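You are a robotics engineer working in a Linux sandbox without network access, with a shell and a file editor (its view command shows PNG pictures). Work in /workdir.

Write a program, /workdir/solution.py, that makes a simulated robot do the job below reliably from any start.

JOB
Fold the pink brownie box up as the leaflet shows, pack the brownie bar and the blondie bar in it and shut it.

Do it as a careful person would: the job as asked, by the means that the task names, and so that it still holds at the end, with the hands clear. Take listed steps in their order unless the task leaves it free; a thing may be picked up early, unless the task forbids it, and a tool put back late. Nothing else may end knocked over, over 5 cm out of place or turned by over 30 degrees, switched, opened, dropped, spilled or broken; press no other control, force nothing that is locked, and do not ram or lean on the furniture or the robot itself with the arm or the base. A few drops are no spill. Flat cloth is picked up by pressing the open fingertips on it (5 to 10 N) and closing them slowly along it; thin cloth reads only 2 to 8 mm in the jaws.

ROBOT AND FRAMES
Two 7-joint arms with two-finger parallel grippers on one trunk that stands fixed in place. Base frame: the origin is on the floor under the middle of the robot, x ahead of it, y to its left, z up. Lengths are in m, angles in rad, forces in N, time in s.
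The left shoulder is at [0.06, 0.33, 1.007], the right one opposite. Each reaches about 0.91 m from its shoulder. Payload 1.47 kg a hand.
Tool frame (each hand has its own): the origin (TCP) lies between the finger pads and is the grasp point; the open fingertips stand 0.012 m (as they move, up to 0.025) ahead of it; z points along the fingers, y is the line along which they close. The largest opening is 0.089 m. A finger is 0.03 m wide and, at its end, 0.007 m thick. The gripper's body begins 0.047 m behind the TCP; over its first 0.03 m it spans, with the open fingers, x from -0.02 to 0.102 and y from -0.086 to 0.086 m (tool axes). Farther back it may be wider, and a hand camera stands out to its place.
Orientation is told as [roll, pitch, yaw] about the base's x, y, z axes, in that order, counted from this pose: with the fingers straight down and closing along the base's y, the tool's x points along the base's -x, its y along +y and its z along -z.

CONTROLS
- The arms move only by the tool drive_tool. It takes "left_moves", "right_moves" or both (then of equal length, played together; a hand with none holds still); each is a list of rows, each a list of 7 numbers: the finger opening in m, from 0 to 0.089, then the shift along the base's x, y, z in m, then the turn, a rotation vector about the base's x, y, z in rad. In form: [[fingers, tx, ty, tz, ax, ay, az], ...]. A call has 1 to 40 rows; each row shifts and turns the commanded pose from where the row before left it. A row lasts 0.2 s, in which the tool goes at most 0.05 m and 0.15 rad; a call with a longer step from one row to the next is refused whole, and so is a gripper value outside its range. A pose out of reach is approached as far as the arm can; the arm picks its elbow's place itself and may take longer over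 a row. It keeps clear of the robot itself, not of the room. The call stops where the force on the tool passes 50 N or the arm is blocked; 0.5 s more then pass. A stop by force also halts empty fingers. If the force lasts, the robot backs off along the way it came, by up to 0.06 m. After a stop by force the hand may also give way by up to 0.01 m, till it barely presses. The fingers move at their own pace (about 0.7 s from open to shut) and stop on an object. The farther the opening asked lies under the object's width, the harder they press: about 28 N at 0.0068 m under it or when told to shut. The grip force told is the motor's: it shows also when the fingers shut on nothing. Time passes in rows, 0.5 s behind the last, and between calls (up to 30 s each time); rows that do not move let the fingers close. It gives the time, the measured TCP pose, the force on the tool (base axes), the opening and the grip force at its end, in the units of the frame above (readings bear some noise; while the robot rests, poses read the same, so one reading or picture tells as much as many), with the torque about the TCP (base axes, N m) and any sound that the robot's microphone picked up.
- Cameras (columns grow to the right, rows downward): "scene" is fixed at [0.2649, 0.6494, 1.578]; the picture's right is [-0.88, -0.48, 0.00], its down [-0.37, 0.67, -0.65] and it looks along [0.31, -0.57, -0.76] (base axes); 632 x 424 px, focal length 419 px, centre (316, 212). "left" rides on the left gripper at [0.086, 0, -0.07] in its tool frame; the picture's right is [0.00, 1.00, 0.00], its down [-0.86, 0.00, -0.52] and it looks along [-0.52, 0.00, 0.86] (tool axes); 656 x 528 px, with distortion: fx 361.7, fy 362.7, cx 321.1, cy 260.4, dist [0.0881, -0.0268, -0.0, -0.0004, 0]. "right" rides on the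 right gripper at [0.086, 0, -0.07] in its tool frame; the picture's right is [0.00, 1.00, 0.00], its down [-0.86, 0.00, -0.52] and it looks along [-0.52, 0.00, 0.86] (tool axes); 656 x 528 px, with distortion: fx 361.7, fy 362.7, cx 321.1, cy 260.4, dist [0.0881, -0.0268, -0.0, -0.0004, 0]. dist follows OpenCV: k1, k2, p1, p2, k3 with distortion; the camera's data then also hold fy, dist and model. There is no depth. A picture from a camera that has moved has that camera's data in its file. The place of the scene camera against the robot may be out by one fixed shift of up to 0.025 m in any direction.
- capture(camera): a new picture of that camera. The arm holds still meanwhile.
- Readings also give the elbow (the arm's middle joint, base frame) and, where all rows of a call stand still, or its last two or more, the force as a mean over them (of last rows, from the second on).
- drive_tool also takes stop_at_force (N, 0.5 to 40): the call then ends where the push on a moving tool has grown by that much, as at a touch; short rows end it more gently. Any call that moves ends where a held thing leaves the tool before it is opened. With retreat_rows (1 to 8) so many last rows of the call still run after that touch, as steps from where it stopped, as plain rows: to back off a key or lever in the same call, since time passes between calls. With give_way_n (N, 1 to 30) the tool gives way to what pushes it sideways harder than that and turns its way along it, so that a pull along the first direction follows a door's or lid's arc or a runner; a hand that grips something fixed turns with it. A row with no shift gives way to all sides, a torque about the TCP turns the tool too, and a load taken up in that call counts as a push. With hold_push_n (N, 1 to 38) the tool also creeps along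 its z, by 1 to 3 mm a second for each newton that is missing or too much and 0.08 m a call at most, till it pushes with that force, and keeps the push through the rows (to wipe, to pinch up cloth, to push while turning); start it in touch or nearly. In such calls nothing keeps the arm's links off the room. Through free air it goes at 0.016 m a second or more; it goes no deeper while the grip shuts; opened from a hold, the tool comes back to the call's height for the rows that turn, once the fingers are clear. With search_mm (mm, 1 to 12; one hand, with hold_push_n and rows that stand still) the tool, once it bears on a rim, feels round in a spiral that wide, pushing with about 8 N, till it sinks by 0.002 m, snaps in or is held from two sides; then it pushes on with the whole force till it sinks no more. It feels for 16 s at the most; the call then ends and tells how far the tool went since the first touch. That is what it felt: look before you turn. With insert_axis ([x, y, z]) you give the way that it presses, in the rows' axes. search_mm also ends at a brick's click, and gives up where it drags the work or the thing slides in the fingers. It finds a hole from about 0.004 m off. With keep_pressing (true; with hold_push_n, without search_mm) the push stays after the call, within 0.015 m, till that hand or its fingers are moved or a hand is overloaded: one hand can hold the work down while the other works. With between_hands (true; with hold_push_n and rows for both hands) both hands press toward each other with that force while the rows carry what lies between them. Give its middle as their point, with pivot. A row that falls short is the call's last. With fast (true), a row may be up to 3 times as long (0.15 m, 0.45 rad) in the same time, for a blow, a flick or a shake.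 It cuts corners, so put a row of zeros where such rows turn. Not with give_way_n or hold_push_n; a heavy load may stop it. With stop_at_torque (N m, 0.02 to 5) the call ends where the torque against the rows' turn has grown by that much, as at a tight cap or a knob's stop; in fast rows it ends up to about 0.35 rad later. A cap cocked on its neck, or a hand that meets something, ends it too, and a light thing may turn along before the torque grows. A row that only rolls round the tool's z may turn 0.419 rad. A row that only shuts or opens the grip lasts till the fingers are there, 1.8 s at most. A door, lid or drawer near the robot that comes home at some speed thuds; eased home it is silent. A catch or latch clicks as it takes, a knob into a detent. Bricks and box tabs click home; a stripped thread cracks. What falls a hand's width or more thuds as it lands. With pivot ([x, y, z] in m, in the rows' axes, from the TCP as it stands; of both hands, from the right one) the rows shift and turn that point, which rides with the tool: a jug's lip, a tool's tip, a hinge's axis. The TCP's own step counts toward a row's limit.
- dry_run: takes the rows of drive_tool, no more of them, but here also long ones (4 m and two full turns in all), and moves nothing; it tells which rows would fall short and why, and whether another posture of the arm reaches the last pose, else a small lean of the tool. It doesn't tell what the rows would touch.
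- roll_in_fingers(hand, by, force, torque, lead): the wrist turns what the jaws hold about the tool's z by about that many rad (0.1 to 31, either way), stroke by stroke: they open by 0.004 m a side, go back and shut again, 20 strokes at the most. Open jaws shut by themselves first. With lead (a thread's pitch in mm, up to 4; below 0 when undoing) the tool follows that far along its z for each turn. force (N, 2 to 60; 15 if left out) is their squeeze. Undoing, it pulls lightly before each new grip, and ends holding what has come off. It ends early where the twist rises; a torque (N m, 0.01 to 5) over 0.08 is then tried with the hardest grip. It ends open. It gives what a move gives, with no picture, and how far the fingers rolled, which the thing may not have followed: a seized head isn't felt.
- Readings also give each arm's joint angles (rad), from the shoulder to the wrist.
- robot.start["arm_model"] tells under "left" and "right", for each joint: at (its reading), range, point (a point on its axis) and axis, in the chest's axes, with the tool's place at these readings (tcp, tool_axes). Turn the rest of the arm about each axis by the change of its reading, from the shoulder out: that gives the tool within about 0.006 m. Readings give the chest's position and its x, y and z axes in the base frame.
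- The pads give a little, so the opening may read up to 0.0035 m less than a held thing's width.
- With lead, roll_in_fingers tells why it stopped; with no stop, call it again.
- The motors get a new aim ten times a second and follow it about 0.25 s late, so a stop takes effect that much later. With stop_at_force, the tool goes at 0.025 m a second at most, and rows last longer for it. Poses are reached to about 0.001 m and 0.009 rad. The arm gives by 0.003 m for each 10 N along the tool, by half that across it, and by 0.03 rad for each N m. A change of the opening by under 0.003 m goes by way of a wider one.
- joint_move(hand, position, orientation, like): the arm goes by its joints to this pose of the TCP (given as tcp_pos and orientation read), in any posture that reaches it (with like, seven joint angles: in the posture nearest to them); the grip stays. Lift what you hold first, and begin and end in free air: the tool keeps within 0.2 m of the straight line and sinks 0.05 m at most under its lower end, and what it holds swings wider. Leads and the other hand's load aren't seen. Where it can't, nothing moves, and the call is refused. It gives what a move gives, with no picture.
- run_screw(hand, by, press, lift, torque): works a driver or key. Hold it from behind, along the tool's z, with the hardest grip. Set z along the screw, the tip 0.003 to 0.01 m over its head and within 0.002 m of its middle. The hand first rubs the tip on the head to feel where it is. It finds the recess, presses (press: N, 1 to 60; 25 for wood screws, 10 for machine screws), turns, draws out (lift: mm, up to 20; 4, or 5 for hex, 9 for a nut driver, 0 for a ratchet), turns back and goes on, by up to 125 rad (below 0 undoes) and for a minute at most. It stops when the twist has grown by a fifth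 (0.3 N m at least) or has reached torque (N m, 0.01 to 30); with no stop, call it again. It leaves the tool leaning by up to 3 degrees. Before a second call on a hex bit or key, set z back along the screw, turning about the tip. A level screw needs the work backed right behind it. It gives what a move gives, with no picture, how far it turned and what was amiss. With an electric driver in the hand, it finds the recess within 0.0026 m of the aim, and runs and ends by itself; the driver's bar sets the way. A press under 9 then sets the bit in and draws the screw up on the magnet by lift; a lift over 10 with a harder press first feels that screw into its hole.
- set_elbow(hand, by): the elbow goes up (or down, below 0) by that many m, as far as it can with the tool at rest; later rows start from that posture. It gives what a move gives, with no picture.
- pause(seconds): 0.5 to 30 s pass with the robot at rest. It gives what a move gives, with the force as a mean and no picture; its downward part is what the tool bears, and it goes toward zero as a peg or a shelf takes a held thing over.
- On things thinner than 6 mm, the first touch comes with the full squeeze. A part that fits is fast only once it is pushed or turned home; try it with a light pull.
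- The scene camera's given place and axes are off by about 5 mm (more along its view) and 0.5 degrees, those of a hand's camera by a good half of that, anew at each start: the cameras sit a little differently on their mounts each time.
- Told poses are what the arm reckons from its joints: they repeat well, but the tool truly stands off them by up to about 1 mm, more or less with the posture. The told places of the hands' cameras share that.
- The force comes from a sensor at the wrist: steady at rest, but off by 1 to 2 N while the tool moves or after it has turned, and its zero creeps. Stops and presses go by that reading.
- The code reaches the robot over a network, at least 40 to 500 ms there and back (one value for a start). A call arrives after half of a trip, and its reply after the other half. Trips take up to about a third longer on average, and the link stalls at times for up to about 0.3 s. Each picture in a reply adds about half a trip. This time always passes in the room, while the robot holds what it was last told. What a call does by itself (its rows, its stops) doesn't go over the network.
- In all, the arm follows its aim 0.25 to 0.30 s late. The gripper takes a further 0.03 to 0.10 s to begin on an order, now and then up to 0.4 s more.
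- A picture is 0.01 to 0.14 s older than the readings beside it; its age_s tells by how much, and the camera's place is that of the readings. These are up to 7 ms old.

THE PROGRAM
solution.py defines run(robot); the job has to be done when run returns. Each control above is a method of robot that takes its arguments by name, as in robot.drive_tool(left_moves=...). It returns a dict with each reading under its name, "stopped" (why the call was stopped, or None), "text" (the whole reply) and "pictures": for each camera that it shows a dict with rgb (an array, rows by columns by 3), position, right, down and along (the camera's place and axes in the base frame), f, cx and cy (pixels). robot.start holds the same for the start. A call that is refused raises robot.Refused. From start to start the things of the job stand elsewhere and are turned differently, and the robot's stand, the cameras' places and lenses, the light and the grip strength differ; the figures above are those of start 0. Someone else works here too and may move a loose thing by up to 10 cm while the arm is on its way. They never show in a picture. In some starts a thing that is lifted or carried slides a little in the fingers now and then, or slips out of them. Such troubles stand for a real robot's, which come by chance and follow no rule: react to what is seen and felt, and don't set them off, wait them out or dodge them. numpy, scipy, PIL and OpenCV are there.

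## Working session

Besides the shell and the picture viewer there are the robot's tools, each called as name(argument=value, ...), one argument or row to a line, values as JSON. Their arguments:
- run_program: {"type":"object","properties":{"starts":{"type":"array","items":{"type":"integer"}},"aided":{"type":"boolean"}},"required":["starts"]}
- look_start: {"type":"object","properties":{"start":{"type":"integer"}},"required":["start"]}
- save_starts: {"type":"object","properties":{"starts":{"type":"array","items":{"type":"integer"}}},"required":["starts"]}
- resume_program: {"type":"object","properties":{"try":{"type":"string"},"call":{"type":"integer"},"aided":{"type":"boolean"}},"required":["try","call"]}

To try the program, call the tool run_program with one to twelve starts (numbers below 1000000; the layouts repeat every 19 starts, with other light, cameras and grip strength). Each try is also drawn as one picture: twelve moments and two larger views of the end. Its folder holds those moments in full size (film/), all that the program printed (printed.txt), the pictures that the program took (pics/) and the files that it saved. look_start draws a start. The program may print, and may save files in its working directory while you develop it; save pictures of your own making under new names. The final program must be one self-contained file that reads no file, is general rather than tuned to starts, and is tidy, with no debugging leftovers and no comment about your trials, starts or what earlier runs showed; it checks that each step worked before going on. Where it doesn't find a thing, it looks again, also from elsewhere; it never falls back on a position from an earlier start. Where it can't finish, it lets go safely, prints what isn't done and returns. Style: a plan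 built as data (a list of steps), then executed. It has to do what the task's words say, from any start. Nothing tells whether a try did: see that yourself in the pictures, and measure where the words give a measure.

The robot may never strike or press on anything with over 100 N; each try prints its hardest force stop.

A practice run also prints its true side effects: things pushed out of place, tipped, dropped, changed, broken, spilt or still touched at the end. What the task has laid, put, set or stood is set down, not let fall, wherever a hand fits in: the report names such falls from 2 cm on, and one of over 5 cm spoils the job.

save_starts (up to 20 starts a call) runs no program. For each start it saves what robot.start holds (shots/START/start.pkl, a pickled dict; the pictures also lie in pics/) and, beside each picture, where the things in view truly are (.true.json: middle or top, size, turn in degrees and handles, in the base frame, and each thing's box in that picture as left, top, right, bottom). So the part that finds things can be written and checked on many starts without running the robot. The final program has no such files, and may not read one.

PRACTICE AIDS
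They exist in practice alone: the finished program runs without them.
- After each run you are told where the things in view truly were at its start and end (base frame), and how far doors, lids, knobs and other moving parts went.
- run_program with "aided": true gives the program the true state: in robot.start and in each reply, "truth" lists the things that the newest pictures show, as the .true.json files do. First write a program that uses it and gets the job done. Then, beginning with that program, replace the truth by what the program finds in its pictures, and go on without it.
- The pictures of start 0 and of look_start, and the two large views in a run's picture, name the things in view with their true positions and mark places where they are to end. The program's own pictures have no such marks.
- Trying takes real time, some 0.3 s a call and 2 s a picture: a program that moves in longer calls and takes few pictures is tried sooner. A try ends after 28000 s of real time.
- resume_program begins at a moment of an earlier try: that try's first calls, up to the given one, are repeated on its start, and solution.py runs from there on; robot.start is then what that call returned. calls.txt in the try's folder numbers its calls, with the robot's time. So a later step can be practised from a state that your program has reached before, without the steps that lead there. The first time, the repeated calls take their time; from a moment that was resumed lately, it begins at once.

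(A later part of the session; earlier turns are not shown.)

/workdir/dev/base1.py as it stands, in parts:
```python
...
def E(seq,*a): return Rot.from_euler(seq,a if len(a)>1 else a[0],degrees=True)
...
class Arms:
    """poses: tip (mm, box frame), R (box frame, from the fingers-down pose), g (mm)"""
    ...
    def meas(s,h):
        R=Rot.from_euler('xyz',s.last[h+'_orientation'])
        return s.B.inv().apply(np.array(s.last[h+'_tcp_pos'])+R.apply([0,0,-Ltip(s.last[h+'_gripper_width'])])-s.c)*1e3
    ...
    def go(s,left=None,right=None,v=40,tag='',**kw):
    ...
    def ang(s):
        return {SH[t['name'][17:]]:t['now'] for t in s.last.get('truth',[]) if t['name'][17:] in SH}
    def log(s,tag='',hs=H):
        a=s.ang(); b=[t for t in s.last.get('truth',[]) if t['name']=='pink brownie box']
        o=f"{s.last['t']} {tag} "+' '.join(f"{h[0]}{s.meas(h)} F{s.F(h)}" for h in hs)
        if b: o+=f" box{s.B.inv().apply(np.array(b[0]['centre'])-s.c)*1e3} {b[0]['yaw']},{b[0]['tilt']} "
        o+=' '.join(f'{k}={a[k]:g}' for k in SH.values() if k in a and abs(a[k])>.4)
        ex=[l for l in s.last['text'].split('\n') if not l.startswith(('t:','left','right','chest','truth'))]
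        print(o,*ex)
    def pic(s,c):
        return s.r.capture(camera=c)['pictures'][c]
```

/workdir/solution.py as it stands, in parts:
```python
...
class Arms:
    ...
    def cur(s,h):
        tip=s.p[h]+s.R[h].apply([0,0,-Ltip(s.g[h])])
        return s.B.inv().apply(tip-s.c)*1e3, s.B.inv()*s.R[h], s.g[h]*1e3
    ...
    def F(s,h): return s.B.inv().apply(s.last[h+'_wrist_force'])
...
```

run_program(
  starts=[7],
  aided=true,
)

```text
start 7: the program ran to its end; ended at 101 s after 40 calls; force stops 0; side effects: bake box is still touched; picture: runs/004_start7/film.png
truly, at the start (base frame, m): pink brownie box middle [0.491, 0.127, 0.785], turned -8.0 degrees; brownie bar middle [0.466, -0.186, 0.8], turned 94.0 degrees; pink brownie box inside top [0.492, 0.129, 0.787], turned -8.0 degrees; blondie bar middle [0.376, -0.192, 0.8], turned 94.0 degrees; serving slab middle [0.421, -0.189, 0.787], turned 94.0 degrees; pink brownie box left side middle [0.392, 0.14, 0.785], turned to -0.0 degrees (shut 90.0, open 0.0); pink brownie box left front ear middle [0.377, 0.034, 0.785], turned to -0.0 degrees (shut 90.0, open 0.0); pink brownie box left back ear middle [0.406, 0.245, 0.785], turned to 0.0 degrees (shut 90.0, open 0.0); pink brownie box inner wall middle [0.47, -0.032, 0.785], turned to 0.0 degrees (shut 90.0, open 0.0); pink brownie box front wall middle [0.477, 0.022, 0.785], turned to -0.0 degrees (shut 90.0, open 0.0); pink brownie box wall top middle [0.474, -0.005, 0.785], turned to -0.0 degrees (shut 90.0, open 0.0); pink brownie box back wall middle [0.506, 0.232, 0.785], turned to -0.0 degrees (shut 90.0, open 0.0); pink brownie box left lid wing middle [0.43, 0.346, 0.785], turned to 0.0 degrees (shut 90.0,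 open 0.0); pink brownie box right side middle [0.591, 0.113, 0.785], turned to -0.0 degrees (shut 90.0, open 0.0); pink brownie box right front ear middle [0.577, 0.007, 0.785], turned to -0.0 degrees (shut 90.0, open 0.0); pink brownie box lid middle [0.519, 0.331, 0.785], turned to 0.0 degrees (shut 90.0, open 0.0)
truly, at the end (base frame, m): pink brownie box middle [0.492, 0.127, 0.785], turned -8.0 degrees; brownie bar middle [0.466, -0.186, 0.8], turned 94.0 degrees; pink brownie box inside top [0.492, 0.129, 0.787], turned -8.0 degrees; blondie bar middle [0.376, -0.192, 0.8], turned 94.0 degrees; pink brownie box front wall middle [0.478, 0.022, 0.785], turned to 0.0 degrees (shut 90.0, open 0.0); pink brownie box left side middle [0.392, 0.141, 0.785], turned to 0.0 degrees (shut 90.0, open 0.0); pink brownie box wall top middle [0.474, -0.005, 0.785], turned to -0.0 degrees (shut 90.0, open 0.0); pink brownie box left back ear middle [0.406, 0.245, 0.785], turned to 0.0 degrees (shut 90.0, open 0.0); pink brownie box right front ear middle [0.577, 0.008, 0.785], turned to 0.0 degrees (shut 90.0, open 0.0); pink brownie box inner wall middle [0.471, -0.031, 0.785], turned to -0.0 degrees (shut 90.0, open 0.0); pink brownie box right side middle [0.592, 0.114, 0.785], turned to 0.0 degrees (shut 90.0, open 0.0); pink brownie box left front ear middle [0.378, 0.034, 0.785], turned to 0.0 degrees (shut 90.0, open 0.0); pink brownie box back wall middle [0.506, 0.232, 0.785], turned to 0.0 degrees (shut 90.0, open 0.0); pink brownie box left lid wing middle [0.43, 0.347, 0.785], turned to -0.0 degrees (shut 90.0, open 0.0); pink brownie box right back ear middle [0.605, 0.218, 0.785], turned to 0.0 degrees (shut 90.0, open 0.0); pink brownie box lid middle [0.519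, 0.332, 0.785], turned to -0.0 degrees (shut 90.0, open 0.0)
truly, parts that move: pink brownie box left side turns from 90 (shut) to 0 (open) degrees: -0 at the start, -0 to -0 on the way, 0 at the end; pink brownie box left front ear turns from 90 (shut) to 0 (open) degrees: -0 at the start, -0 to -0 on the way, 0 at the end; pink brownie box left back ear turns from 90 (shut) to 0 (open) degrees: 0 at the start, 0 to 0 on the way, 0 at the end; pink brownie box inner wall turns from 90 (shut) to 0 (open) degrees: 0 at the start, 0 to 0 on the way, -0 at the end; pink brownie box front wall turns from 90 (shut) to 0 (open) degrees: -0 at the start, -0 to -0 on the way, 0 at the end; pink brownie box wall top turns from 90 (shut) to 0 (open) degrees: -0 at the start, -0 to -0 on the way, -0 at the end; pink brownie box back wall turns from 90 (shut) to 0 (open) degrees: -0 at the start, -0 to -0 on the way, 0 at the end; pink brownie box left lid wing turns from 90 (shut) to 0 (open) degrees: 0 at the start, 0 to 0 on the way, -0 at the end
 1.7] box[1.  0.1 1. ] -8.0,0 
29.5 push45 l[-105.    39.5   18.5] F[0.  0.  0.1] box[1.  0.1 1. ] -8.0,0 
31.1  l[-105.2   39.4   18.5] F[-0.2  0.1 -0.1] r[ 19.8 -49.6   4.5] F[-0.5  0.1  1.8] box[1.  0.1 1. ] -8.0,0 
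32.4 rel l[-126.    39.7    8.7] F[-0.4 -0.2 -0.2] box[1.  0.1 1. ] -8.0,0 
34.9  l[-125.9   39.8    8.7] F[-0.2 -0.   0. ] r[ 19.8 -49.6   4.5] F[-0.6 -0.2  1.8] box[1.  0.1 1. ] -8.0,0 
37.2 push60 l[-96.4  39.8  18.6] F[-0.  -0.6  0.1] box[1.  0.1 1. ] -8.0,0 
38.8  l[-95.8  40.1  18.4] F[-0.2 -0.2  0. ] r[ 19.8 -49.6   4.5] F[-0.5  0.   1.5] box[1.  0.1 1. ] -8.0,0 
40.2 rel l[-125.3   40.1    8.4] F[-0.1  0.1  0. ] box[1.  0.1 1. ] -8.0,0 
42.8  l[-125.8   39.7    8.5] F[-0.1 -0.4 -0.2] r[ 19.8 -49.6   4.5] F[-0.1 -0.   1.6] box[1.  0.1 1. ] -8.0,0 
45.4 push75 l[-90.1  40.5  17.9] F[-0.1 -0.4 -0.3] box[1.  0.1 1. ] -8.0,0 
47.0  l[-90.4  40.4  17.8] F[-0.   0.2 -0.4] r[ 19.8 -49.6   4.5] F[-0.3  0.1  1.6] box[1.  0.1 1. ] -8.0,0 
48.7 rel l[-125.9   39.5    8.7] F[-0.2  0.1 -0.3] box[1.  0.1 1. ] -8.0,0 
51.2  l[-125.8   39.9    8.7] F[-0.4  0.  -0.2] r[ 19.8 -49.6   4.5] F[-0.3  0.4  1.8] box[1.  0.1 1. ] -8.0,0 
54.1 push90 l[-85.8  40.2  18.5] F[-0.1  0.1 -0.5] box[1.  0.1 1. ] -8.0,0 
55.7  l[-85.8  40.1  18.5] F[-0.3 -0.2 -0.4] r[ 19.8 -49.6   4.5] F[-0.4  0.   1.8] box[1.  0.1 1. ] -8.0,0 
57.5 rel l[-125.9   39.8    8. ] F[-0.4 -0.4  0.1] box[1.  0.1 1. ] -8.0,0 
60.1  l[-125.8   39.9    7.9] F[-0.3 -0.1  0.1] r[ 19.8 -49.6   4.5] F[-0.4  0.   1.9] box[1.  0.1 1. ] -8.0,0 
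63.5 push105 l[-73.7  40.6  18.4] F[-0.7 -0.3 -0.4] box[1.  0.1 1. ] -8.0,0 
65.1  l[-73.8  40.3  18.4] F[-0.7 -0.5 -0.3] r[ 19.8 -49.6   4.5] F[-0.5 -0.1  1.6] box[1.  0.1 1. ] -8.0,0 
67.2 rel l[-126.1   39.9    8. ] F[-0.5  0.  -0.1] box[1.  0.1 1. ] -8.0,0 
69.7  l[-126.2   40.     8.1] F[-0.5 -0.2 -0.3] r[ 19.8 -49.6   4.5] F[-0.2 -0.   1.7] box[1.  0.1 1. ] -8.0,0 
73.8 push120 l[-62.9  39.6  18.2] F[-0.4 -0.3 -0.4] box[1.  0.1 1. ] -8.0,0 
75.4  l[-63.2  39.5  18.2] F[-0.3 -0.3 -0.4] r[ 19.8 -49.6   4.5] F[-0.4 -0.1  1.8] box[1.  0.1 1. ] -8.0,0 
77.8 rel l[-126.2   40.1    8.2] F[ 0.1 -0.2 -0.4] box[1.  0.1 1. ] -8.0,0 
80.4  l[-126.1   40.2    8.2] F[-0.1 -0.1 -0.5] r[ 19.8 -49.6   4.5] F[-0.5 -0.3  1.7] box[1.  0.1 1. ] -8.0,0 
101.0  l[-126.1   40.2    8.2] F[ 0.2 -0.4 -0.3] r[ 19.8 -49.6   4.5] F[-0.5 -0.4  1.7] box[1.  0.1 1. ] -8.0,0 
101.0  l[-126.1   40.2    8.2] F[ 0.2 -0.4 -0.3] r[ 19.8 -49.6   4.5] F[-0.5 -0.4  1.7] box[1.  0.1 1. ] -8.0,0
```

```bash
cd /workdir; head -16 $(ls -d runs/* | tail -1)/printed.txt
```

```text
7.7  l[-120.4   80.2  199.6] F[-5.1 -2.9 -0.4] box[0. 0. 1.] -8.0,0 
10.1  l[-140.2   40.4   59.7] F[-4.6 -2.6 -0.2] r[ 20.7 -50.   59.8] F[ 0.1 -0.1 -0.5] box[0. 0. 1.] -8.0,0 
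11.2  l[-140.2   40.2    7.3] F[-4.6 -2.9 -0.2] r[ 19.4 -49.6  14.4] F[ 0.1 -0.2 -0.2] box[0. 0. 1.] -8.0,0 
13.7 table SYNC l[-139.9   40.1   -0.2] F[-0.1  0.2  0.5] box[0. 0. 1.] -8.0,0  stopped in row 10 (left hand): the force on the tool changed by as much as was asked; the commanded pose now lies on the row's line, as far along as the tool got
14.7  l[-139.9   39.9    0.7] F[0.1 0.2 0. ] box[0. 0. 1.] -8.0,0 
18.2 hold SYNC r[ 19.8 -49.6   4.5] F[-0.3  0.1  1.3] box[1.  0.1 1. ] -8.0,0  stopped in row 14 (right hand): the force on the tool changed by as much as was asked; the commanded pose now lies on the row's line, as far along as the tool got
19.4 hold r[ 19.8 -49.5   4. ] F[-1.4 -1.5  5.6] box[1.  0.1 1. ] -8.0,0 
22.4 edge SYNC l[-128.8   40.5    2.2] F[0.6 0.4 1.7] box[1.  0.1 1. ] -8.0,0  stopped in row 12 (left hand): the force on the tool changed by as much as was asked; the commanded pose now lies on the row's line, as far along as the tool got
r 45.78644927602076
23.7 lift5 l[-129.3   39.7    4.7] F[-0.3 -0.2 -0.1] box[1.  0.1 1. ] -8.0,0 
24.7 lift10 l[-128.7   40.1    9.1] F[ 0.1 -0.2 -0.3] box[1.  0.1 1. ] -8.0,0 
26.2 lift20 l[-126.5   40.    17. ] F[-0.3  0.2 -0.3] box[1.  0.1 1. ] -8.0,0 
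27.6 lift30 l[-123.5   39.4   23.1] F[-0.3 -0.2 -0.1] box[1.  0.1 1. ] -8.0,0 
27.6  l[-123.5   39.4   23.1] F[-0.3 -0.2 -0.1] r[ 19.8 -49.6   4.5] F[-0.6  0.1  1.7] box[1.  0.1 1. ] -8.0,0 
29.5 push45 l[-105.    39.5   18.5] F[0.  0.  0.1] box[1.  0.1 1. ] -8.0,0 
31.1  l[-105.2   39.4   18.5] F[-0.2  0.1 -0.1] r[ 19.8 -49.6   4.5] F[-0.5  0.1  1.8] box[1.  0.1 1. ] -8.0,0 
```

```bash
cd /workdir; python3 - <<'E'
s=open('dev/base1.py').read()
s=s.replace("if not l.startswith(('t:','left','right','chest','truth'))]","if not l.startswith(('t:','left','right','chest','truth'))]\n        ex=[l[:60] if 'changed by as much' in l else l for l in ex]\n        open('joints.txt','a').write(repr({k:v for k,v in s.last.items() if k not in('text','pictures')})+'\\n')")
open('dev/base1.py','w').write(s)
E
cat dev/base1.py > solution.py; cat >> solution.py <<'E'
def run(robot):
    A=Arms(robot,(0.491,0.127),-7.9)
    A.go(left=[((-120,120,200),E('z',90),40),(None,E('z',180)),(None,E('z',270))])
    g=60
    for ax,angs in (('x',(0,5,10,20,30,45,55)),('y',(0,10,20,30,45))):
        for a in angs:
            R=E(ax,a); off=R.apply([0,-g/2,0] if ax=='x' else [15,0,0])
            P=np.array([-135,-175,0.])
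            A.go(right=[(P+[0,0,10]-off,R,g)])
            A.go(right=[(P+[0,0,-6]-off,)],v=1.5,stop_at_force=2)
            print('PROBE',ax,a,(A.meas('right')+off)[2].round(2))
            A.go(right=[(P+[0,0,10]-off,)])
    A.go(right=[((-100,-150,60),E('x',0),0),((20,-50,60),E('x',35)),((20,-50,9),)])
    A.go(right=[(None,)]*8,hold_push_n=12,keep_pressing=True,insert_axis=[0,0,-1],tag='hold')
    g=40
    for a in (8,20,35,50):
        R=E('y',-a)*E('z',-90); off=R.apply([0,-g/2,0])
        def T(x,z): return np.array([x,40,z])-off
        A.go(left=[(T(-135,40),R,g),(T(-130,9),)])
        A.go(left=[(T(-130,-5),)],v=1.5,stop_at_force=2,tag='table')
        z0=(A.meas('left')+off)[2]; print('TILT',a,'z0',z0)
        A.go(left=[(T(-124,z0),),(T(-120,z0),)],v=2,tag='edge')
        A.go(left=[(T(-120,z0+4),)],v=2,tag='up4')
        A.go(left=[(T(-119,z0+10),)],v=2,tag='up10')
        A.pic('left')
        A.go(left=[(T(-135,z0+10),),(T(-135,40),)],v=10,tag='off')
E
```

```text
(no output)
```

run_program(
  starts=[7],
  aided=true,
)

```text
start 7: the program ran to its end; ended at 104 s after 67 calls; force stops 0; side effects: bake box is still touched; picture: runs/005_start7/film.png
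truly, at the start (base frame, m): pink brownie box middle [0.491, 0.127, 0.785], turned -8.0 degrees; brownie bar middle [0.466, -0.186, 0.8], turned 94.0 degrees; pink brownie box inside top [0.492, 0.129, 0.787], turned -8.0 degrees; blondie bar middle [0.376, -0.192, 0.8], turned 94.0 degrees; serving slab middle [0.421, -0.189, 0.787], turned 94.0 degrees; pink brownie box left side middle [0.392, 0.14, 0.785], turned to -0.0 degrees (shut 90.0, open 0.0); pink brownie box left front ear middle [0.377, 0.034, 0.785], turned to -0.0 degrees (shut 90.0, open 0.0); pink brownie box left back ear middle [0.406, 0.245, 0.785], turned to 0.0 degrees (shut 90.0, open 0.0); pink brownie box inner wall middle [0.47, -0.032, 0.785], turned to 0.0 degrees (shut 90.0, open 0.0); pink brownie box front wall middle [0.477, 0.022, 0.785], turned to -0.0 degrees (shut 90.0, open 0.0); pink brownie box wall top middle [0.474, -0.005, 0.785], turned to -0.0 degrees (shut 90.0, open 0.0); pink brownie box back wall middle [0.506, 0.232, 0.785], turned to -0.0 degrees (shut 90.0, open 0.0); pink brownie box left lid wing middle [0.43, 0.346, 0.785], turned to 0.0 degrees (shut 90.0, open 0.0); pink brownie box right side middle [0.591, 0.113, 0.785], turned to -0.0 degrees (shut 90.0, open 0.0); pink brownie box right front ear middle [0.577, 0.007, 0.785], turned to -0.0 degrees (shut 90.0, open 0.0); pink brownie box lid middle [0.519, 0.331, 0.785], turned to 0.0 degrees (shut 90.0, open 0.0)
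truly, at the end (base frame, m): pink brownie box middle [0.494, 0.128, 0.785], turned -8.0 degrees; brownie bar middle [0.466, -0.186, 0.8], turned 94.0 degrees; pink brownie box inside top [0.494, 0.13, 0.787], turned -8.0 degrees; pink brownie box front wall middle [0.479, 0.023, 0.785], turned to 0.0 degrees (shut 90.0, open 0.0); pink brownie box wall top middle [0.476, -0.004, 0.785], turned to -0.0 degrees (shut 90.0, open 0.0); pink brownie box left side middle [0.394, 0.142, 0.785], turned to 0.6 degrees (shut 90.0, open 0.0); pink brownie box right front ear middle [0.579, 0.008, 0.785], turned to 0.0 degrees (shut 90.0, open 0.0); pink brownie box inner wall middle [0.472, -0.03, 0.785], turned to -0.0 degrees (shut 90.0, open 0.0); pink brownie box left back ear middle [0.409, 0.246, 0.785], turned to 0.0 degrees (shut 90.0, open 0.0); pink brownie box right side middle [0.594, 0.114, 0.785], turned to 0.0 degrees (shut 90.0, open 0.0); pink brownie box left front ear middle [0.38, 0.036, 0.785], turned to 0.0 degrees (shut 90.0, open 0.0); pink brownie box back wall middle [0.508, 0.233, 0.785], turned to 0.0 degrees (shut 90.0, open 0.0); pink brownie box right back ear middle [0.608, 0.219, 0.785], turned to 0.0 degrees (shut 90.0, open 0.0); pink brownie box left lid wing middle [0.433, 0.348, 0.785], turned to 0.0 degrees (shut 90.0, open 0.0); pink brownie box lid middle [0.522, 0.333, 0.785], turned to -0.0 degrees (shut 90.0, open 0.0); leaflet middle [0.758, 0.061, 0.916], turned -101.0 degrees
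truly, parts that move: pink brownie box left side turns from 90 (shut) to 0 (open) degrees: -0 at the start, -0 to 2.9 on the way, 0.6 at the end; pink brownie box left front ear turns from 90 (shut) to 0 (open) degrees: -0 at the start, -0 to -0 on the way, 0 at the end; pink brownie box left back ear turns from 90 (shut) to 0 (open) degrees: 0 at the start, 0 to 0 on the way, 0 at the end; pink brownie box inner wall turns from 90 (shut) to 0 (open) degrees: 0 at the start, 0 to 0 on the way, -0 at the end; pink brownie box front wall turns from 90 (shut) to 0 (open) degrees: -0 at the start, -0 to -0 on the way, 0 at the end; pink brownie box wall top turns from 90 (shut) to 0 (open) degrees: -0 at the start, -0 to -0 on the way, -0 at the end; pink brownie box back wall turns from 90 (shut) to 0 (open) degrees: -0 at the start, -0 to -0 on the way, 0 at the end; pink brownie box left lid wing turns from 90 (shut) to 0 (open) degrees: 0 at the start, 0 to 0 on the way, 0 at the end
0.  0. ] box[0. 0. 1.] -8.0,0 
62.6  r[ 20.1 -49.8   9.7] F[ 0.  -0.1 -0.1] box[0. 0. 1.] -8.0,0 
64.9 hold SYNC r[ 20.8 -49.1   3.3] F[-3.2 -4.5 13. ] box[0.9 1.1 1. ] -8.0,0 
66.7  l[-110.7   40.3   11.9] F[-5.2 -2.5  0.1] box[0.9 1.1 1. ] -8.0,0 
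69.0 table SYNC l[-110.5   39.9    3.2] F[ 0.3  0.  -0.3] box[0.9 1.1 1. ] -8.0,0  stopped in row 9 (left hand): the force on the tool changed 
TILT 8 z0 0.4150424164722901
70.9 edge l[-102.2   40.8    3.1] F[-4.5  0.7  2.9] box[1.8 1.3 1. ] -8.0,0 
71.9 up4 l[-101.6   40.7    6. ] F[-2.4  1.1 -0.9] box[1.8 1.3 1. ] -8.0,0 LS=2.9
73.4 up10 l[-98.7  40.4  13.4] F[0.1 0.  0.1] box[2.8 1.4 1. ] -8.0,0 LS=0.9
75.2 off l[-115.1   40.4   42.9] F[-0.5 -0.4  0. ] box[2.8 1.4 1. ] -8.0,0 LS=0.9
76.4  l[-110.8   39.9   16.5] F[0.3 0.6 0.2] box[2.8 1.4 1. ] -8.0,0 LS=0.9
78.5 table SYNC l[-111.    40.     8.5] F[-0.3 -0.   0.2] box[2.8 1.4 1. ] -8.0,0 LS=0.9 stopped in row 7 (left hand): the force on the tool changed 
TILT 20 z0 1.6988342258716491
80.1 edge l[-102.3   40.6    8.5] F[-3.3  0.5  1.8] box[2.8 1.4 1. ] -8.0,0 LS=0.7
81.3 up4 l[-100.2   40.3   13.2] F[ 0.3  0.2 -0.2] box[2.8 1.4 1. ] -8.0,0 LS=1
82.8 up10 l[-100.6   40.9   18.5] F[ 0.2 -0.2 -0.2] box[2.8 1.4 1. ] -8.0,0 LS=1
84.7 off l[-116.2   40.4   47. ] F[-0.1 -0.1 -0.3] box[2.8 1.4 1. ] -8.0,0 LS=0.9
87.8  l[-113.8   40.5   20.3] F[-0.1  0.6  0.1] box[2.8 1.4 1. ] -8.0,0 LS=0.9
89.6 table SYNC l[-113.5   40.    14.6] F[-0.2 -0.1 -0.2] box[2.8 1.4 1. ] -8.0,0 LS=0.9 stopped in row 6 (left hand): the force on the tool changed 
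TILT 35 z0 3.164362098362158
91.2 edge l[-104.6   40.6   14.8] F[-1.3 -1.  -0.2] box[2.8 1.4 1. ] -8.0,0 LS=0.7
92.3 up4 l[-103.3   40.2   18.6] F[ 0.2  0.2 -0.6] box[2.8 1.4 1. ] -8.0,0 LS=0.7
93.7 up10 l[-103.1   41.    24.5] F[-0.   0.2 -0.4] box[2.8 1.4 1. ] -8.0,0 LS=0.7
95.5 off l[-119.1   40.7   51.4] F[-0.1  0.1 -0.7] box[2.8 1.4 1. ] -8.0,0 LS=0.7
96.8  l[-115.3   40.4   24. ] F[0.2 0.9 0.1] box[2.8 1.4 1. ] -8.0,0 LS=0.7
98.4 table SYNC l[-115.7   40.1   19.4] F[ 0.2 -0.1 -0.1] box[2.8 1.4 1. ] -8.0,0 LS=0.7 stopped in row 5 (left hand): the force on the tool changed 
TILT 50 z0 4.083792288914449
100.0 edge l[-106.6   40.4   19.5] F[-0.3 -0.2 -0.4] box[2.8 1.4 1. ] -8.0,0 LS=0.7
101.1 up4 l[-106.7   40.2   23.3] F[ 0.1 -0.2 -0.2] box[2.8 1.4 1. ] -8.0,0 LS=0.7
102.5 up10 l[-105.6   40.    29.4] F[ 0.  -0.1 -0.5] box[2.8 1.4 1. ] -8.0,0 LS=0.6
104.3 off l[-121.    39.9   55. ] F[-0.2 -0.6  0.2] box[2.8 1.4 1. ] -8.0,0 LS=0.6
```

```bash
cd /workdir; grep -E "PROBE|hold" $(ls -d runs/* | tail -1)/printed.txt; grep -A4 "TILT 8" $(ls -d runs/* | tail -1)/printed.txt
```

```text
PROBE x 0 2.53
PROBE x 5 0.09
PROBE x 10 0.43
PROBE x 20 1.32
PROBE x 30 2.14
PROBE x 45 3.52
PROBE x 55 6.02
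PROBE y 0 -0.27
PROBE y 10 -0.17
PROBE y 20 -0.37
PROBE y 30 -0.24
PROBE y 45 -0.14
64.9 hold SYNC r[ 20.8 -49.1   3.3] F[-3.2 -4.5 13. ] box[0.9 1.1 1. ] -8.0,0 
TILT 8 z0 0.4150424164722901
70.9 edge l[-102.2   40.8    3.1] F[-4.5  0.7  2.9] box[1.8 1.3 1. ] -8.0,0 
71.9 up4 l[-101.6   40.7    6. ] F[-2.4  1.1 -0.9] box[1.8 1.3 1. ] -8.0,0 LS=2.9
73.4 up10 l[-98.7  40.4  13.4] F[0.1 0.  0.1] box[2.8 1.4 1. ] -8.0,0 LS=0.9
75.2 off l[-115.1   40.4   42.9] F[-0.5 -0.4  0. ] box[2.8 1.4 1. ] -8.0,0 LS=0.9
```

```bash
cd /workdir
cat dev/base1.py > solution.py; cat >> solution.py <<'E'
def run(robot):
    A=Arms(robot,(0.491,0.127),-7.9)
    A.go(left=[((-145,40,40),E('x',0),0),((-145,40,7),)],right=[((30,-50,60),E('x',35),0),((30,-50,9),)])
    A.go(right=[(None,)]*8,hold_push_n=25,keep_pressing=True,insert_axis=[0,0,-1],tag='hold')
    A.go(left=[((-145,40,-5),)],v=1.5,stop_at_force=2,tag='table')
    z0=A.meas('left')[2]
    def P(a,r):
        a=np.radians(a); return (-75-r*np.cos(a)-15,40,z0+r*np.sin(a))
    A.go(left=[(P(a,42),) for a in (0,0,3,6,9,12,16,20,25,30)],v=2.5,tag='lift')
    A.pic('left')
    if A.ang()['LS']<10: return
    for a in (45,60,75,90,105,120,135):
        z=20 if a>50 else 14
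        x=-75-15-1.5/np.sin(np.radians(a))-(z-1.5 if a>90 else 46*np.sin(np.radians(a)))/np.tan(np.radians(a))
        if a>90: z=28; x=-75-15-1.5/np.sin(np.radians(a))-(z-1.5)/np.tan(np.radians(a))
        A.go(left=[((x,40,z),)],v=4,tag=f'push{a}')
        A.last=robot.pause(seconds=1); A.log()
        A.go(left=[((-140,40,10),)],v=8,tag='rel')
        A.last=robot.pause(seconds=2); A.log('',['left'])
    A.last=robot.pause(seconds=20); A.log()
E
```

```text
(no output)
```

run_program(
  starts=[7],
  aided=true,
)

```text
start 7: the program ran to its end; ended at 12 s after 5 calls; force stops 0; side effects: bake box is still touched; picture: runs/006_start7/film.png
truly, at the start (base frame, m): pink brownie box middle [0.491, 0.127, 0.785], turned -8.0 degrees; brownie bar middle [0.466, -0.186, 0.8], turned 94.0 degrees; pink brownie box inside top [0.492, 0.129, 0.787], turned -8.0 degrees; blondie bar middle [0.376, -0.192, 0.8], turned 94.0 degrees; serving slab middle [0.421, -0.189, 0.787], turned 94.0 degrees; pink brownie box left side middle [0.392, 0.14, 0.785], turned to -0.0 degrees (shut 90.0, open 0.0); pink brownie box left front ear middle [0.377, 0.034, 0.785], turned to -0.0 degrees (shut 90.0, open 0.0); pink brownie box left back ear middle [0.406, 0.245, 0.785], turned to 0.0 degrees (shut 90.0, open 0.0); pink brownie box inner wall middle [0.47, -0.032, 0.785], turned to 0.0 degrees (shut 90.0, open 0.0); pink brownie box front wall middle [0.477, 0.022, 0.785], turned to -0.0 degrees (shut 90.0, open 0.0); pink brownie box wall top middle [0.474, -0.005, 0.785], turned to -0.0 degrees (shut 90.0, open 0.0); pink brownie box back wall middle [0.506, 0.232, 0.785], turned to -0.0 degrees (shut 90.0, open 0.0); pink brownie box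 left lid wing middle [0.43, 0.346, 0.785], turned to 0.0 degrees (shut 90.0, open 0.0); pink brownie box right side middle [0.591, 0.113, 0.785], turned to -0.0 degrees (shut 90.0, open 0.0); pink brownie box right front ear middle [0.577, 0.007, 0.785], turned to -0.0 degrees (shut 90.0, open 0.0); pink brownie box lid middle [0.519, 0.331, 0.785], turned to 0.0 degrees (shut 90.0, open 0.0)
truly, at the end (base frame, m): pink brownie box middle [0.496, 0.129, 0.785], turned -8.0 degrees; brownie bar middle [0.466, -0.186, 0.8], turned 94.0 degrees; pink brownie box inside top [0.496, 0.131, 0.787], turned -8.0 degrees; blondie bar middle [0.376, -0.192, 0.8], turned 94.0 degrees; pink brownie box front wall middle [0.481, 0.024, 0.785], turned to 0.0 degrees (shut 90.0, open 0.0); pink brownie box left side middle [0.396, 0.143, 0.785], turned to 0.3 degrees (shut 90.0, open 0.0); pink brownie box wall top middle [0.477, -0.003, 0.785], turned to -0.0 degrees (shut 90.0, open 0.0); pink brownie box left back ear middle [0.411, 0.247, 0.785], turned to 0.0 degrees (shut 90.0, open 0.0); pink brownie box right front ear middle [0.58, 0.009, 0.785], turned to 0.0 degrees (shut 90.0, open 0.0); pink brownie box right side middle [0.595, 0.115, 0.785], turned to 0.0 degrees (shut 90.0, open 0.0); pink brownie box inner wall middle [0.473, -0.029, 0.785], turned to -0.0 degrees (shut 90.0, open 0.0); pink brownie box left front ear middle [0.381, 0.037, 0.785], turned to 0.0 degrees (shut 90.0, open 0.0); pink brownie box back wall middle [0.511, 0.234, 0.785], turned to 0.0 degrees (shut 90.0, open 0.0); pink brownie box left lid wing middle [0.436, 0.349, 0.785], turned to 0.0 degrees (shut 90.0, open 0.0); pink brownie box right back ear middle [0.61, 0.219, 0.785],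 turned to 0.0 degrees (shut 90.0, open 0.0); pink brownie box lid middle [0.525, 0.333, 0.785], turned to -0.0 degrees (shut 90.0, open 0.0)
truly, parts that move: pink brownie box left side turns from 90 (shut) to 0 (open) degrees: -0 at the start, -0 to 0.3 on the way, 0.3 at the end; pink brownie box left front ear turns from 90 (shut) to 0 (open) degrees: -0 at the start, -0 to -0 on the way, 0 at the end; pink brownie box left back ear turns from 90 (shut) to 0 (open) degrees: 0 at the start, 0 to 0 on the way, 0 at the end; pink brownie box inner wall turns from 90 (shut) to 0 (open) degrees: 0 at the start, 0 to 0 on the way, -0 at the end; pink brownie box front wall turns from 90 (shut) to 0 (open) degrees: -0 at the start, -0 to -0 on the way, 0 at the end; pink brownie box wall top turns from 90 (shut) to 0 (open) degrees: -0 at the start, -0 to -0 on the way, -0 at the end; pink brownie box back wall turns from 90 (shut) to 0 (open) degrees: -0 at the start, -0 to -0 on the way, 0 at the end; pink brownie box left lid wing turns from 90 (shut) to 0 (open) degrees: 0 at the start, 0 to 0 on the way, 0 at the end
2.9  l[-145.5   40.1    6.9] F[0.1 0.2 0.1] r[ 29.9 -50.4   8.5] F[ 0.2 -0.5  0. ] box[0. 0. 1.] -8.0,0 
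5.1 hold SYNC r[ 30.3 -48.2   2.7] F[-6.2 -7.8 24.7] box[1.8 1.3 1. ] -8.0,0 
7.2 table SYNC l[-145.6   40.3    0. ] F[-0.2  0.1 -0.1] box[1.8 1.3 1. ] -8.0,0  stopped in row 7 (left hand): the force on the tool changed 
11.6 lift l[-126.7   39.5   20.2] F[-0.4 -0.2 -0.2] box[4.7 2.7 1. ] -8.0,0
```

```bash
cd /workdir; head -12 $(ls -d runs/* | tail -1)/printed.txt
```

```text
2.9  l[-145.5   40.1    6.9] F[0.1 0.2 0.1] r[ 29.9 -50.4   8.5] F[ 0.2 -0.5  0. ] box[0. 0. 1.] -8.0,0 
5.1 hold SYNC r[ 30.3 -48.2   2.7] F[-6.2 -7.8 24.7] box[1.8 1.3 1. ] -8.0,0 
7.2 table SYNC l[-145.6   40.3    0. ] F[-0.2  0.1 -0.1] box[1.8 1.3 1. ] -8.0,0  stopped in row 7 (left hand): the force on the tool changed 
11.6 lift l[-126.7   39.5   20.2] F[-0.4 -0.2 -0.2] box[4.7 2.7 1. ] -8.0,0 
```

```bash
cd /workdir; python3 - <<'E'
s=open('solution.py').read()
s=s.replace("""    A.go(left=[(P(a,42),) for a in (0,0,3,6,9,12,16,20,25,30)],v=2.5,tag='lift')
""","""    A.go(left=[((-137,40,z0+.3),)],v=4)
    ax=[float(x) for x in A.B.apply([1,0,0])]
    A.go(left=[(None,)]*6,hold_push_n=7,keep_pressing=True,insert_axis=ax,tag='press'); A.log()
    for dz in (2,2,2,3,4,5):
        A.go(left=[(A.cur('left')[0]+[0,0,dz],)],v=1.5,hold_push_n=7,keep_pressing=True,insert_axis=ax,tag='up'); A.log('',['right'])
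        if A.ang()['LS']>25: break
""")
open('solution.py','w').write(s)
E
```

```text
(no output)
```

run_program(
  starts=[7],
  aided=true,
)

```text
start 7: the program ran to its end; ended at 17 s after 12 calls; force stops 0; side effects: bake box is still touched; picture: runs/007_start7/film.png
truly, at the start (base frame, m): pink brownie box middle [0.491, 0.127, 0.785], turned -8.0 degrees; brownie bar middle [0.466, -0.186, 0.8], turned 94.0 degrees; pink brownie box inside top [0.492, 0.129, 0.787], turned -8.0 degrees; blondie bar middle [0.376, -0.192, 0.8], turned 94.0 degrees; serving slab middle [0.421, -0.189, 0.787], turned 94.0 degrees; pink brownie box left side middle [0.392, 0.14, 0.785], turned to -0.0 degrees (shut 90.0, open 0.0); pink brownie box left front ear middle [0.377, 0.034, 0.785], turned to -0.0 degrees (shut 90.0, open 0.0); pink brownie box left back ear middle [0.406, 0.245, 0.785], turned to 0.0 degrees (shut 90.0, open 0.0); pink brownie box inner wall middle [0.47, -0.032, 0.785], turned to 0.0 degrees (shut 90.0, open 0.0); pink brownie box front wall middle [0.477, 0.022, 0.785], turned to -0.0 degrees (shut 90.0, open 0.0); pink brownie box wall top middle [0.474, -0.005, 0.785], turned to -0.0 degrees (shut 90.0, open 0.0); pink brownie box back wall middle [0.506, 0.232, 0.785], turned to -0.0 degrees (shut 90.0, open 0.0); pink brownie box left lid wing middle [0.43, 0.346, 0.785], turned to 0.0 degrees (shut 90.0, open 0.0); pink brownie box right side middle [0.591, 0.113, 0.785], turned to -0.0 degrees (shut 90.0, open 0.0); pink brownie box right front ear middle [0.577, 0.007, 0.785], turned to -0.0 degrees (shut 90.0, open 0.0); pink brownie box lid middle [0.519, 0.331, 0.785], turned to 0.0 degrees (shut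 90.0, open 0.0)
truly, at the end (base frame, m): pink brownie box middle [0.496, 0.13, 0.785], turned -8.0 degrees; brownie bar middle [0.466, -0.186, 0.8], turned 94.0 degrees; pink brownie box inside top [0.496, 0.131, 0.787], turned -8.0 degrees; blondie bar middle [0.376, -0.192, 0.8], turned 94.0 degrees; pink brownie box front wall middle [0.481, 0.025, 0.785], turned to 0.0 degrees (shut 90.0, open 0.0); pink brownie box left side middle [0.396, 0.144, 0.785], turned to -0.0 degrees (shut 90.0, open 0.0); pink brownie box wall top middle [0.477, -0.002, 0.785], turned to -0.0 degrees (shut 90.0, open 0.0); pink brownie box left back ear middle [0.412, 0.248, 0.785], turned to 0.0 degrees (shut 90.0, open 0.0); pink brownie box right front ear middle [0.58, 0.009, 0.785], turned to 0.0 degrees (shut 90.0, open 0.0); pink brownie box right side middle [0.596, 0.115, 0.785], turned to 0.0 degrees (shut 90.0, open 0.0); pink brownie box inner wall middle [0.473, -0.029, 0.785], turned to -0.0 degrees (shut 90.0, open 0.0); pink brownie box left front ear middle [0.381, 0.038, 0.785], turned to 0.0 degrees (shut 90.0, open 0.0); pink brownie box back wall middle [0.511, 0.234, 0.785], turned to 0.0 degrees (shut 90.0, open 0.0); pink brownie box left lid wing middle [0.437, 0.35, 0.785], turned to 0.0 degrees (shut 90.0, open 0.0); pink brownie box right back ear middle [0.611, 0.219, 0.785], turned to 0.0 degrees (shut 90.0, open 0.0); pink brownie box lid middle [0.526, 0.334, 0.785], turned to -0.0 degrees (shut 90.0, open 0.0)
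truly, parts that move: pink brownie box left side turns from 90 (shut) to 0 (open) degrees: -0 at the start, -0 to 6.2 on the way, -0 at the end; pink brownie box left front ear turns from 90 (shut) to 0 (open) degrees: -0 at the start, -0 to -0 on the way, 0 at the end; pink brownie box left back ear turns from 90 (shut) to 0 (open) degrees: 0 at the start, 0 to 0 on the way, 0 at the end; pink brownie box inner wall turns from 90 (shut) to 0 (open) degrees: 0 at the start, 0 to 0 on the way, -0 at the end; pink brownie box front wall turns from 90 (shut) to 0 (open) degrees: -0 at the start, -0 to -0 on the way, 0 at the end; pink brownie box wall top turns from 90 (shut) to 0 (open) degrees: -0 at the start, -0 to -0 on the way, -0 at the end; pink brownie box back wall turns from 90 (shut) to 0 (open) degrees: -0 at the start, -0 to -0 on the way, 0 at the end; pink brownie box left lid wing turns from 90 (shut) to 0 (open) degrees: 0 at the start, 0 to 0 on the way, 0 at the end
2.9  l[-145.3   40.3    7.4] F[-0.1  0.2  0. ] r[ 29.7 -50.1   9.3] F[ 0.1 -0.3 -0.1] box[0. 0. 1.] -8.0,0 
5.1 hold SYNC r[ 30.9 -48.8   2.9] F[-4.7 -7.2 24.2] box[1.8 1.3 1. ] -8.0,0 
7.2 table SYNC l[-145.7   39.9   -0.2] F[-0.   0.1  0. ] box[1.8 1.3 1. ] -8.0,0  stopped in row 7 (left hand): the force on the tool changed 
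8.6  l[-137.7   40.3    0.2] F[-1.7 -0.1 -0.1] box[1.8 1.3 1. ] -8.0,0 
10.4 press SYNC l[-136.7   40.9   -0.1] F[-7.   2.5  3.1] box[2.7 2.4 1. ] -8.0,0 
10.4  l[-136.7   40.9   -0.1] F[-7.   2.5  3.1] r[ 32.2 -48.2   3. ] F[-3.6 -6.3 24.5] box[2.7 2.4 1. ] -8.0,0 
11.5 up SYNC l[-136.3   41.1    0.6] F[-5.4  2.  -0.5] box[2.7 2.4 1. ] -8.0,0 LS=0.7
11.5  r[ 32.4 -48.2   3. ] F[-3.6 -6.3 24.8] box[2.7 2.4 1. ] -8.0,0 LS=0.7
12.5 up SYNC l[-135.5   41.7    1.9] F[-5.8  2.1 -1.1] box[3.7 2.5 1. ] -8.0,0 LS=2.5
12.5  r[ 33.  -47.6   3.2] F[-2.8 -5.6 24.3] box[3.7 2.5 1. ] -8.0,0 LS=2.5
13.5 up SYNC l[-135.4   41.5    3.1] F[-6.3  3.2 -1.3] box[3.7 2.5 1. ] -8.0,0 LS=3.6
13.5  r[ 33.1 -47.6   3.2] F[-2.6 -5.5 24.3] box[3.7 2.5 1. ] -8.0,0 LS=3.6
14.6 up SYNC l[-134.8   41.     6.4] F[-5.2  1.7 -1.9] box[3.7 2.5 1. ] -8.0,0 LS=6.2
14.6  r[ 33.4 -47.4   3.2] F[-2.1 -4.9 23.8] box[3.7 2.5 1. ] -8.0,0 LS=6.2
15.8 up SYNC l[-128.1   39.6   13.6] F[-0.1 -0.  -0.1] box[4.5 3.7 1. ] -8.0,0 
15.8  r[ 33.4 -47.3   3. ] F[-1.7 -4.1 23.5] box[4.5 3.7 1. ] -8.0,0 
17.3 up SYNC l[-117.7   39.7   18. ] F[ 0.1 -0.1 -0.2] box[4.5 3.7 1. ] -8.0,0 
17.3  r[ 33.4 -47.3   3. ] F[-1.7 -3.9 23.4] box[4.5 3.7 1. ] -8.0,0
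```

```bash
cd /workdir; cat dev/base1.py > solution.py; cat >> solution.py <<'E'
def run(robot):
    A=Arms(robot,(0.491,0.127),-7.9)
    A.go(left=[((-120,120,200),E('z',90),40),(None,E('z',180)),(None,E('z',270))],right=[((40,-50,60),E('x',30),0),((40,-50,9),)])
    A.go(right=[(None,)]*8,hold_push_n=32,keep_pressing=True,insert_axis=[0,0,-1],tag='hold')
    g=40
    ax=[float(x) for x in A.B.apply([1,0,0])]
    def T(x,z,a,g=40):
        R=E('y',-a)*E('z',-90); return (np.array([x,40,z])-R.apply([0,-g/2,0]),R,g)
    A.go(left=[T(-135,40,8),T(-130,6,8)])
    A.go(left=[T(-130,-5,8)],v=1.5,stop_at_force=2,tag='table')
    z0=A.meas('left')[2]-20*np.sin(np.radians(8))
    A.go(left=[T(-124,z0,8),T(-122,z0-4,8),T(-114,z0-4,8),T(-114,z0-4,8),T(-113,z0+3,8),T(-112,z0+8,15),T(-110,z0+16,25)],v=2,tag='lift'); A.log()
    A.pic('left')
    if A.ang()['LS']<10: return
    A.go(left=[T(-135,z0+10,8)],v=5,tag='rel')
    A.go(left=[T(-135,6,0,0)],v=5,tag='close')
    dx=3
    for a in (30,45,60,75,90,105,120,135):
        s,c=np.sin(np.radians(a)),np.cos(np.radians(a))
        z=6 if a<70 else 25
        x=dx-75-7-(46*c+1.5*s if a<=90 else 1.5/s+z*c/s)
        A.go(left=[T(min(x,-95),6,0,0),T(x,z,0,0)],v=4,tag=f'push{a}')
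        A.last=robot.pause(seconds=1); A.log('',['left'])
        A.go(left=[T(-135,6,0,0)],v=8,tag='rel')
        A.last=robot.pause(seconds=2); A.log('',['left'])
    A.last=robot.pause(seconds=20); A.log()
E
```

```text
(no output)
```

run_program(
  starts=[7],
  aided=true,
)

```text
start 7: the program ran to its end; ended at 20 s after 6 calls; force stops 0; side effects: bake box is still touched; picture: runs/008_start7/film.png
truly, at the start (base frame, m): pink brownie box middle [0.491, 0.127, 0.785], turned -8.0 degrees; brownie bar middle [0.466, -0.186, 0.8], turned 94.0 degrees; pink brownie box inside top [0.492, 0.129, 0.787], turned -8.0 degrees; blondie bar middle [0.376, -0.192, 0.8], turned 94.0 degrees; serving slab middle [0.421, -0.189, 0.787], turned 94.0 degrees; pink brownie box left side middle [0.392, 0.14, 0.785], turned to -0.0 degrees (shut 90.0, open 0.0); pink brownie box left front ear middle [0.377, 0.034, 0.785], turned to -0.0 degrees (shut 90.0, open 0.0); pink brownie box left back ear middle [0.406, 0.245, 0.785], turned to 0.0 degrees (shut 90.0, open 0.0); pink brownie box inner wall middle [0.47, -0.032, 0.785], turned to 0.0 degrees (shut 90.0, open 0.0); pink brownie box front wall middle [0.477, 0.022, 0.785], turned to -0.0 degrees (shut 90.0, open 0.0); pink brownie box wall top middle [0.474, -0.005, 0.785], turned to -0.0 degrees (shut 90.0, open 0.0); pink brownie box back wall middle [0.506, 0.232, 0.785], turned to -0.0 degrees (shut 90.0, open 0.0); pink brownie box left lid wing middle [0.43, 0.346, 0.785], turned to 0.0 degrees (shut 90.0, open 0.0); pink brownie box right side middle [0.591, 0.113, 0.785], turned to -0.0 degrees (shut 90.0, open 0.0); pink brownie box right front ear middle [0.577,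 0.007, 0.785], turned to -0.0 degrees (shut 90.0, open 0.0); pink brownie box lid middle [0.519, 0.331, 0.785], turned to 0.0 degrees (shut 90.0, open 0.0)
truly, at the end (base frame, m): pink brownie box middle [0.498, 0.131, 0.785], turned -9.0 degrees; brownie bar middle [0.466, -0.186, 0.8], turned 94.0 degrees; pink brownie box inside top [0.498, 0.132, 0.787], turned -9.0 degrees; blondie bar middle [0.376, -0.192, 0.8], turned 94.0 degrees; pink brownie box left side middle [0.398, 0.145, 0.785], turned to 0.0 degrees (shut 90.0, open 0.0); pink brownie box front wall middle [0.482, 0.026, 0.785], turned to 0.0 degrees (shut 90.0, open 0.0); pink brownie box right front ear middle [0.581, 0.009, 0.785], turned to 0.0 degrees (shut 90.0, open 0.0); pink brownie box wall top middle [0.478, -0.001, 0.785], turned to -0.0 degrees (shut 90.0, open 0.0); pink brownie box left back ear middle [0.414, 0.249, 0.785], turned to 0.0 degrees (shut 90.0, open 0.0); pink brownie box right side middle [0.597, 0.116, 0.785], turned to 0.1 degrees (shut 90.0, open 0.0); pink brownie box inner wall middle [0.474, -0.028, 0.785], turned to -0.0 degrees (shut 90.0, open 0.0); pink brownie box back wall middle [0.513, 0.235, 0.785], turned to 0.0 degrees (shut 90.0, open 0.0); pink brownie box left front ear middle [0.382, 0.039, 0.785], turned to 0.0 degrees (shut 90.0, open 0.0); pink brownie box right back ear middle [0.612, 0.22, 0.785], turned to 0.0 degrees (shut 90.0, open 0.0); pink brownie box left lid wing middle [0.439, 0.351, 0.785], turned to 0.0 degrees (shut 90.0, open 0.0); pink brownie box lid middle [0.528, 0.335, 0.785], turned to -0.0 degrees (shut 90.0, open 0.0)
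truly, parts that move: pink brownie box left side turns from 90 (shut) to 0 (open) degrees: -0 at the start, -0 to -0 on the way, 0 at the end; pink brownie box left front ear turns from 90 (shut) to 0 (open) degrees: -0 at the start, -0 to -0 on the way, 0 at the end; pink brownie box left back ear turns from 90 (shut) to 0 (open) degrees: 0 at the start, 0 to 0 on the way, 0 at the end; pink brownie box inner wall turns from 90 (shut) to 0 (open) degrees: 0 at the start, 0 to 0 on the way, -0 at the end; pink brownie box front wall turns from 90 (shut) to 0 (open) degrees: -0 at the start, -0 to -0 on the way, 0 at the end; pink brownie box wall top turns from 90 (shut) to 0 (open) degrees: -0 at the start, -0 to -0 on the way, -0 at the end; pink brownie box back wall turns from 90 (shut) to 0 (open) degrees: -0 at the start, -0 to -0 on the way, 0 at the end; pink brownie box left lid wing turns from 90 (shut) to 0 (open) degrees: 0 at the start, 0 to 0 on the way, 0 at the end
7.7  l[-120.5  119.6  199.5] F[-4.9 -3.  -0.6] r[ 39.6 -50.3   8.9] F[ 0.1 -0.1 -0.1] box[0. 0. 1.] -8.0,0 
9.9 hold SYNC r[ 41.2 -47.7   2.4] F[ -8.  -11.3  33.1] box[1.7 2.3 1. ] -8.0,0 
11.8  l[-111.1   39.5    9.4] F[-4.6 -2.7 -0.3] box[2.7 2.4 1. ] -8.0,0 
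13.6 table SYNC l[-110.4   40.6    3.6] F[-0.5  0.   0.1] box[2.7 2.4 1. ] -8.0,0  stopped in row 6 (left hand): the force on the tool changed 
19.4 lift l[-91.3  39.2  25.8] F[0.8 0.2 1.9] box[6.4 4.9 1. ] -9.0,0 
19.4  l[-91.3  39.2  25.8] F[0.8 0.2 1.9] r[ 44.2 -45.7   2.3] F[-2.  -3.7 28.7] box[6.4 4.9 1. ] -9.0,0
```

```bash
cd /workdir; head -12 $(ls -d runs/* | tail -1)/printed.txt
```

```text
7.7  l[-120.5  119.6  199.5] F[-4.9 -3.  -0.6] r[ 39.6 -50.3   8.9] F[ 0.1 -0.1 -0.1] box[0. 0. 1.] -8.0,0 
9.9 hold SYNC r[ 41.2 -47.7   2.4] F[ -8.  -11.3  33.1] box[1.7 2.3 1. ] -8.0,0 
11.8  l[-111.1   39.5    9.4] F[-4.6 -2.7 -0.3] box[2.7 2.4 1. ] -8.0,0 
13.6 table SYNC l[-110.4   40.6    3.6] F[-0.5  0.   0.1] box[2.7 2.4 1. ] -8.0,0  stopped in row 6 (left hand): the force on the tool changed 
19.4 lift l[-91.3  39.2  25.8] F[0.8 0.2 1.9] box[6.4 4.9 1. ] -9.0,0 
19.4  l[-91.3  39.2  25.8] F[0.8 0.2 1.9] r[ 44.2 -45.7   2.3] F[-2.  -3.7 28.7] box[6.4 4.9 1. ] -9.0,0 
```

```bash
cd /workdir; python3 - <<'E'
s=open('solution.py').read()
s=s.replace("""    g=40
""","""    A.go(right=[(A.cur('right')[0]+[-6,-5,0],),(None,),(None,)],v=2,hold_push_n=32,keep_pressing=True,insert_axis=[0,0,-1],tag='hold')
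    g=40
""")
a=s.index("    A.go(left=[T(-124,z0,8)"); b=s.index("    A.pic('left')\n    if")
s=s[:a]+"""    A.go(left=[T(-124,z0-1,8)],v=3)
    A.go(left=[(None,)]*6,hold_push_n=12,keep_pressing=True,insert_axis=ax,tag='press'); A.log('',['right'])
    for dz in (3,3,3,3,3,3,3):
        A.go(left=[(A.cur('left')[0]+[0,0,dz],)],v=1.5,hold_push_n=12,keep_pressing=True,insert_axis=ax,tag='up')
        if A.ang()['LS']>25 or A.F('left')[0]>-2: break
"""+s[b:]
open('solution.py','w').write(s)
E
```

```text
(no output)
```

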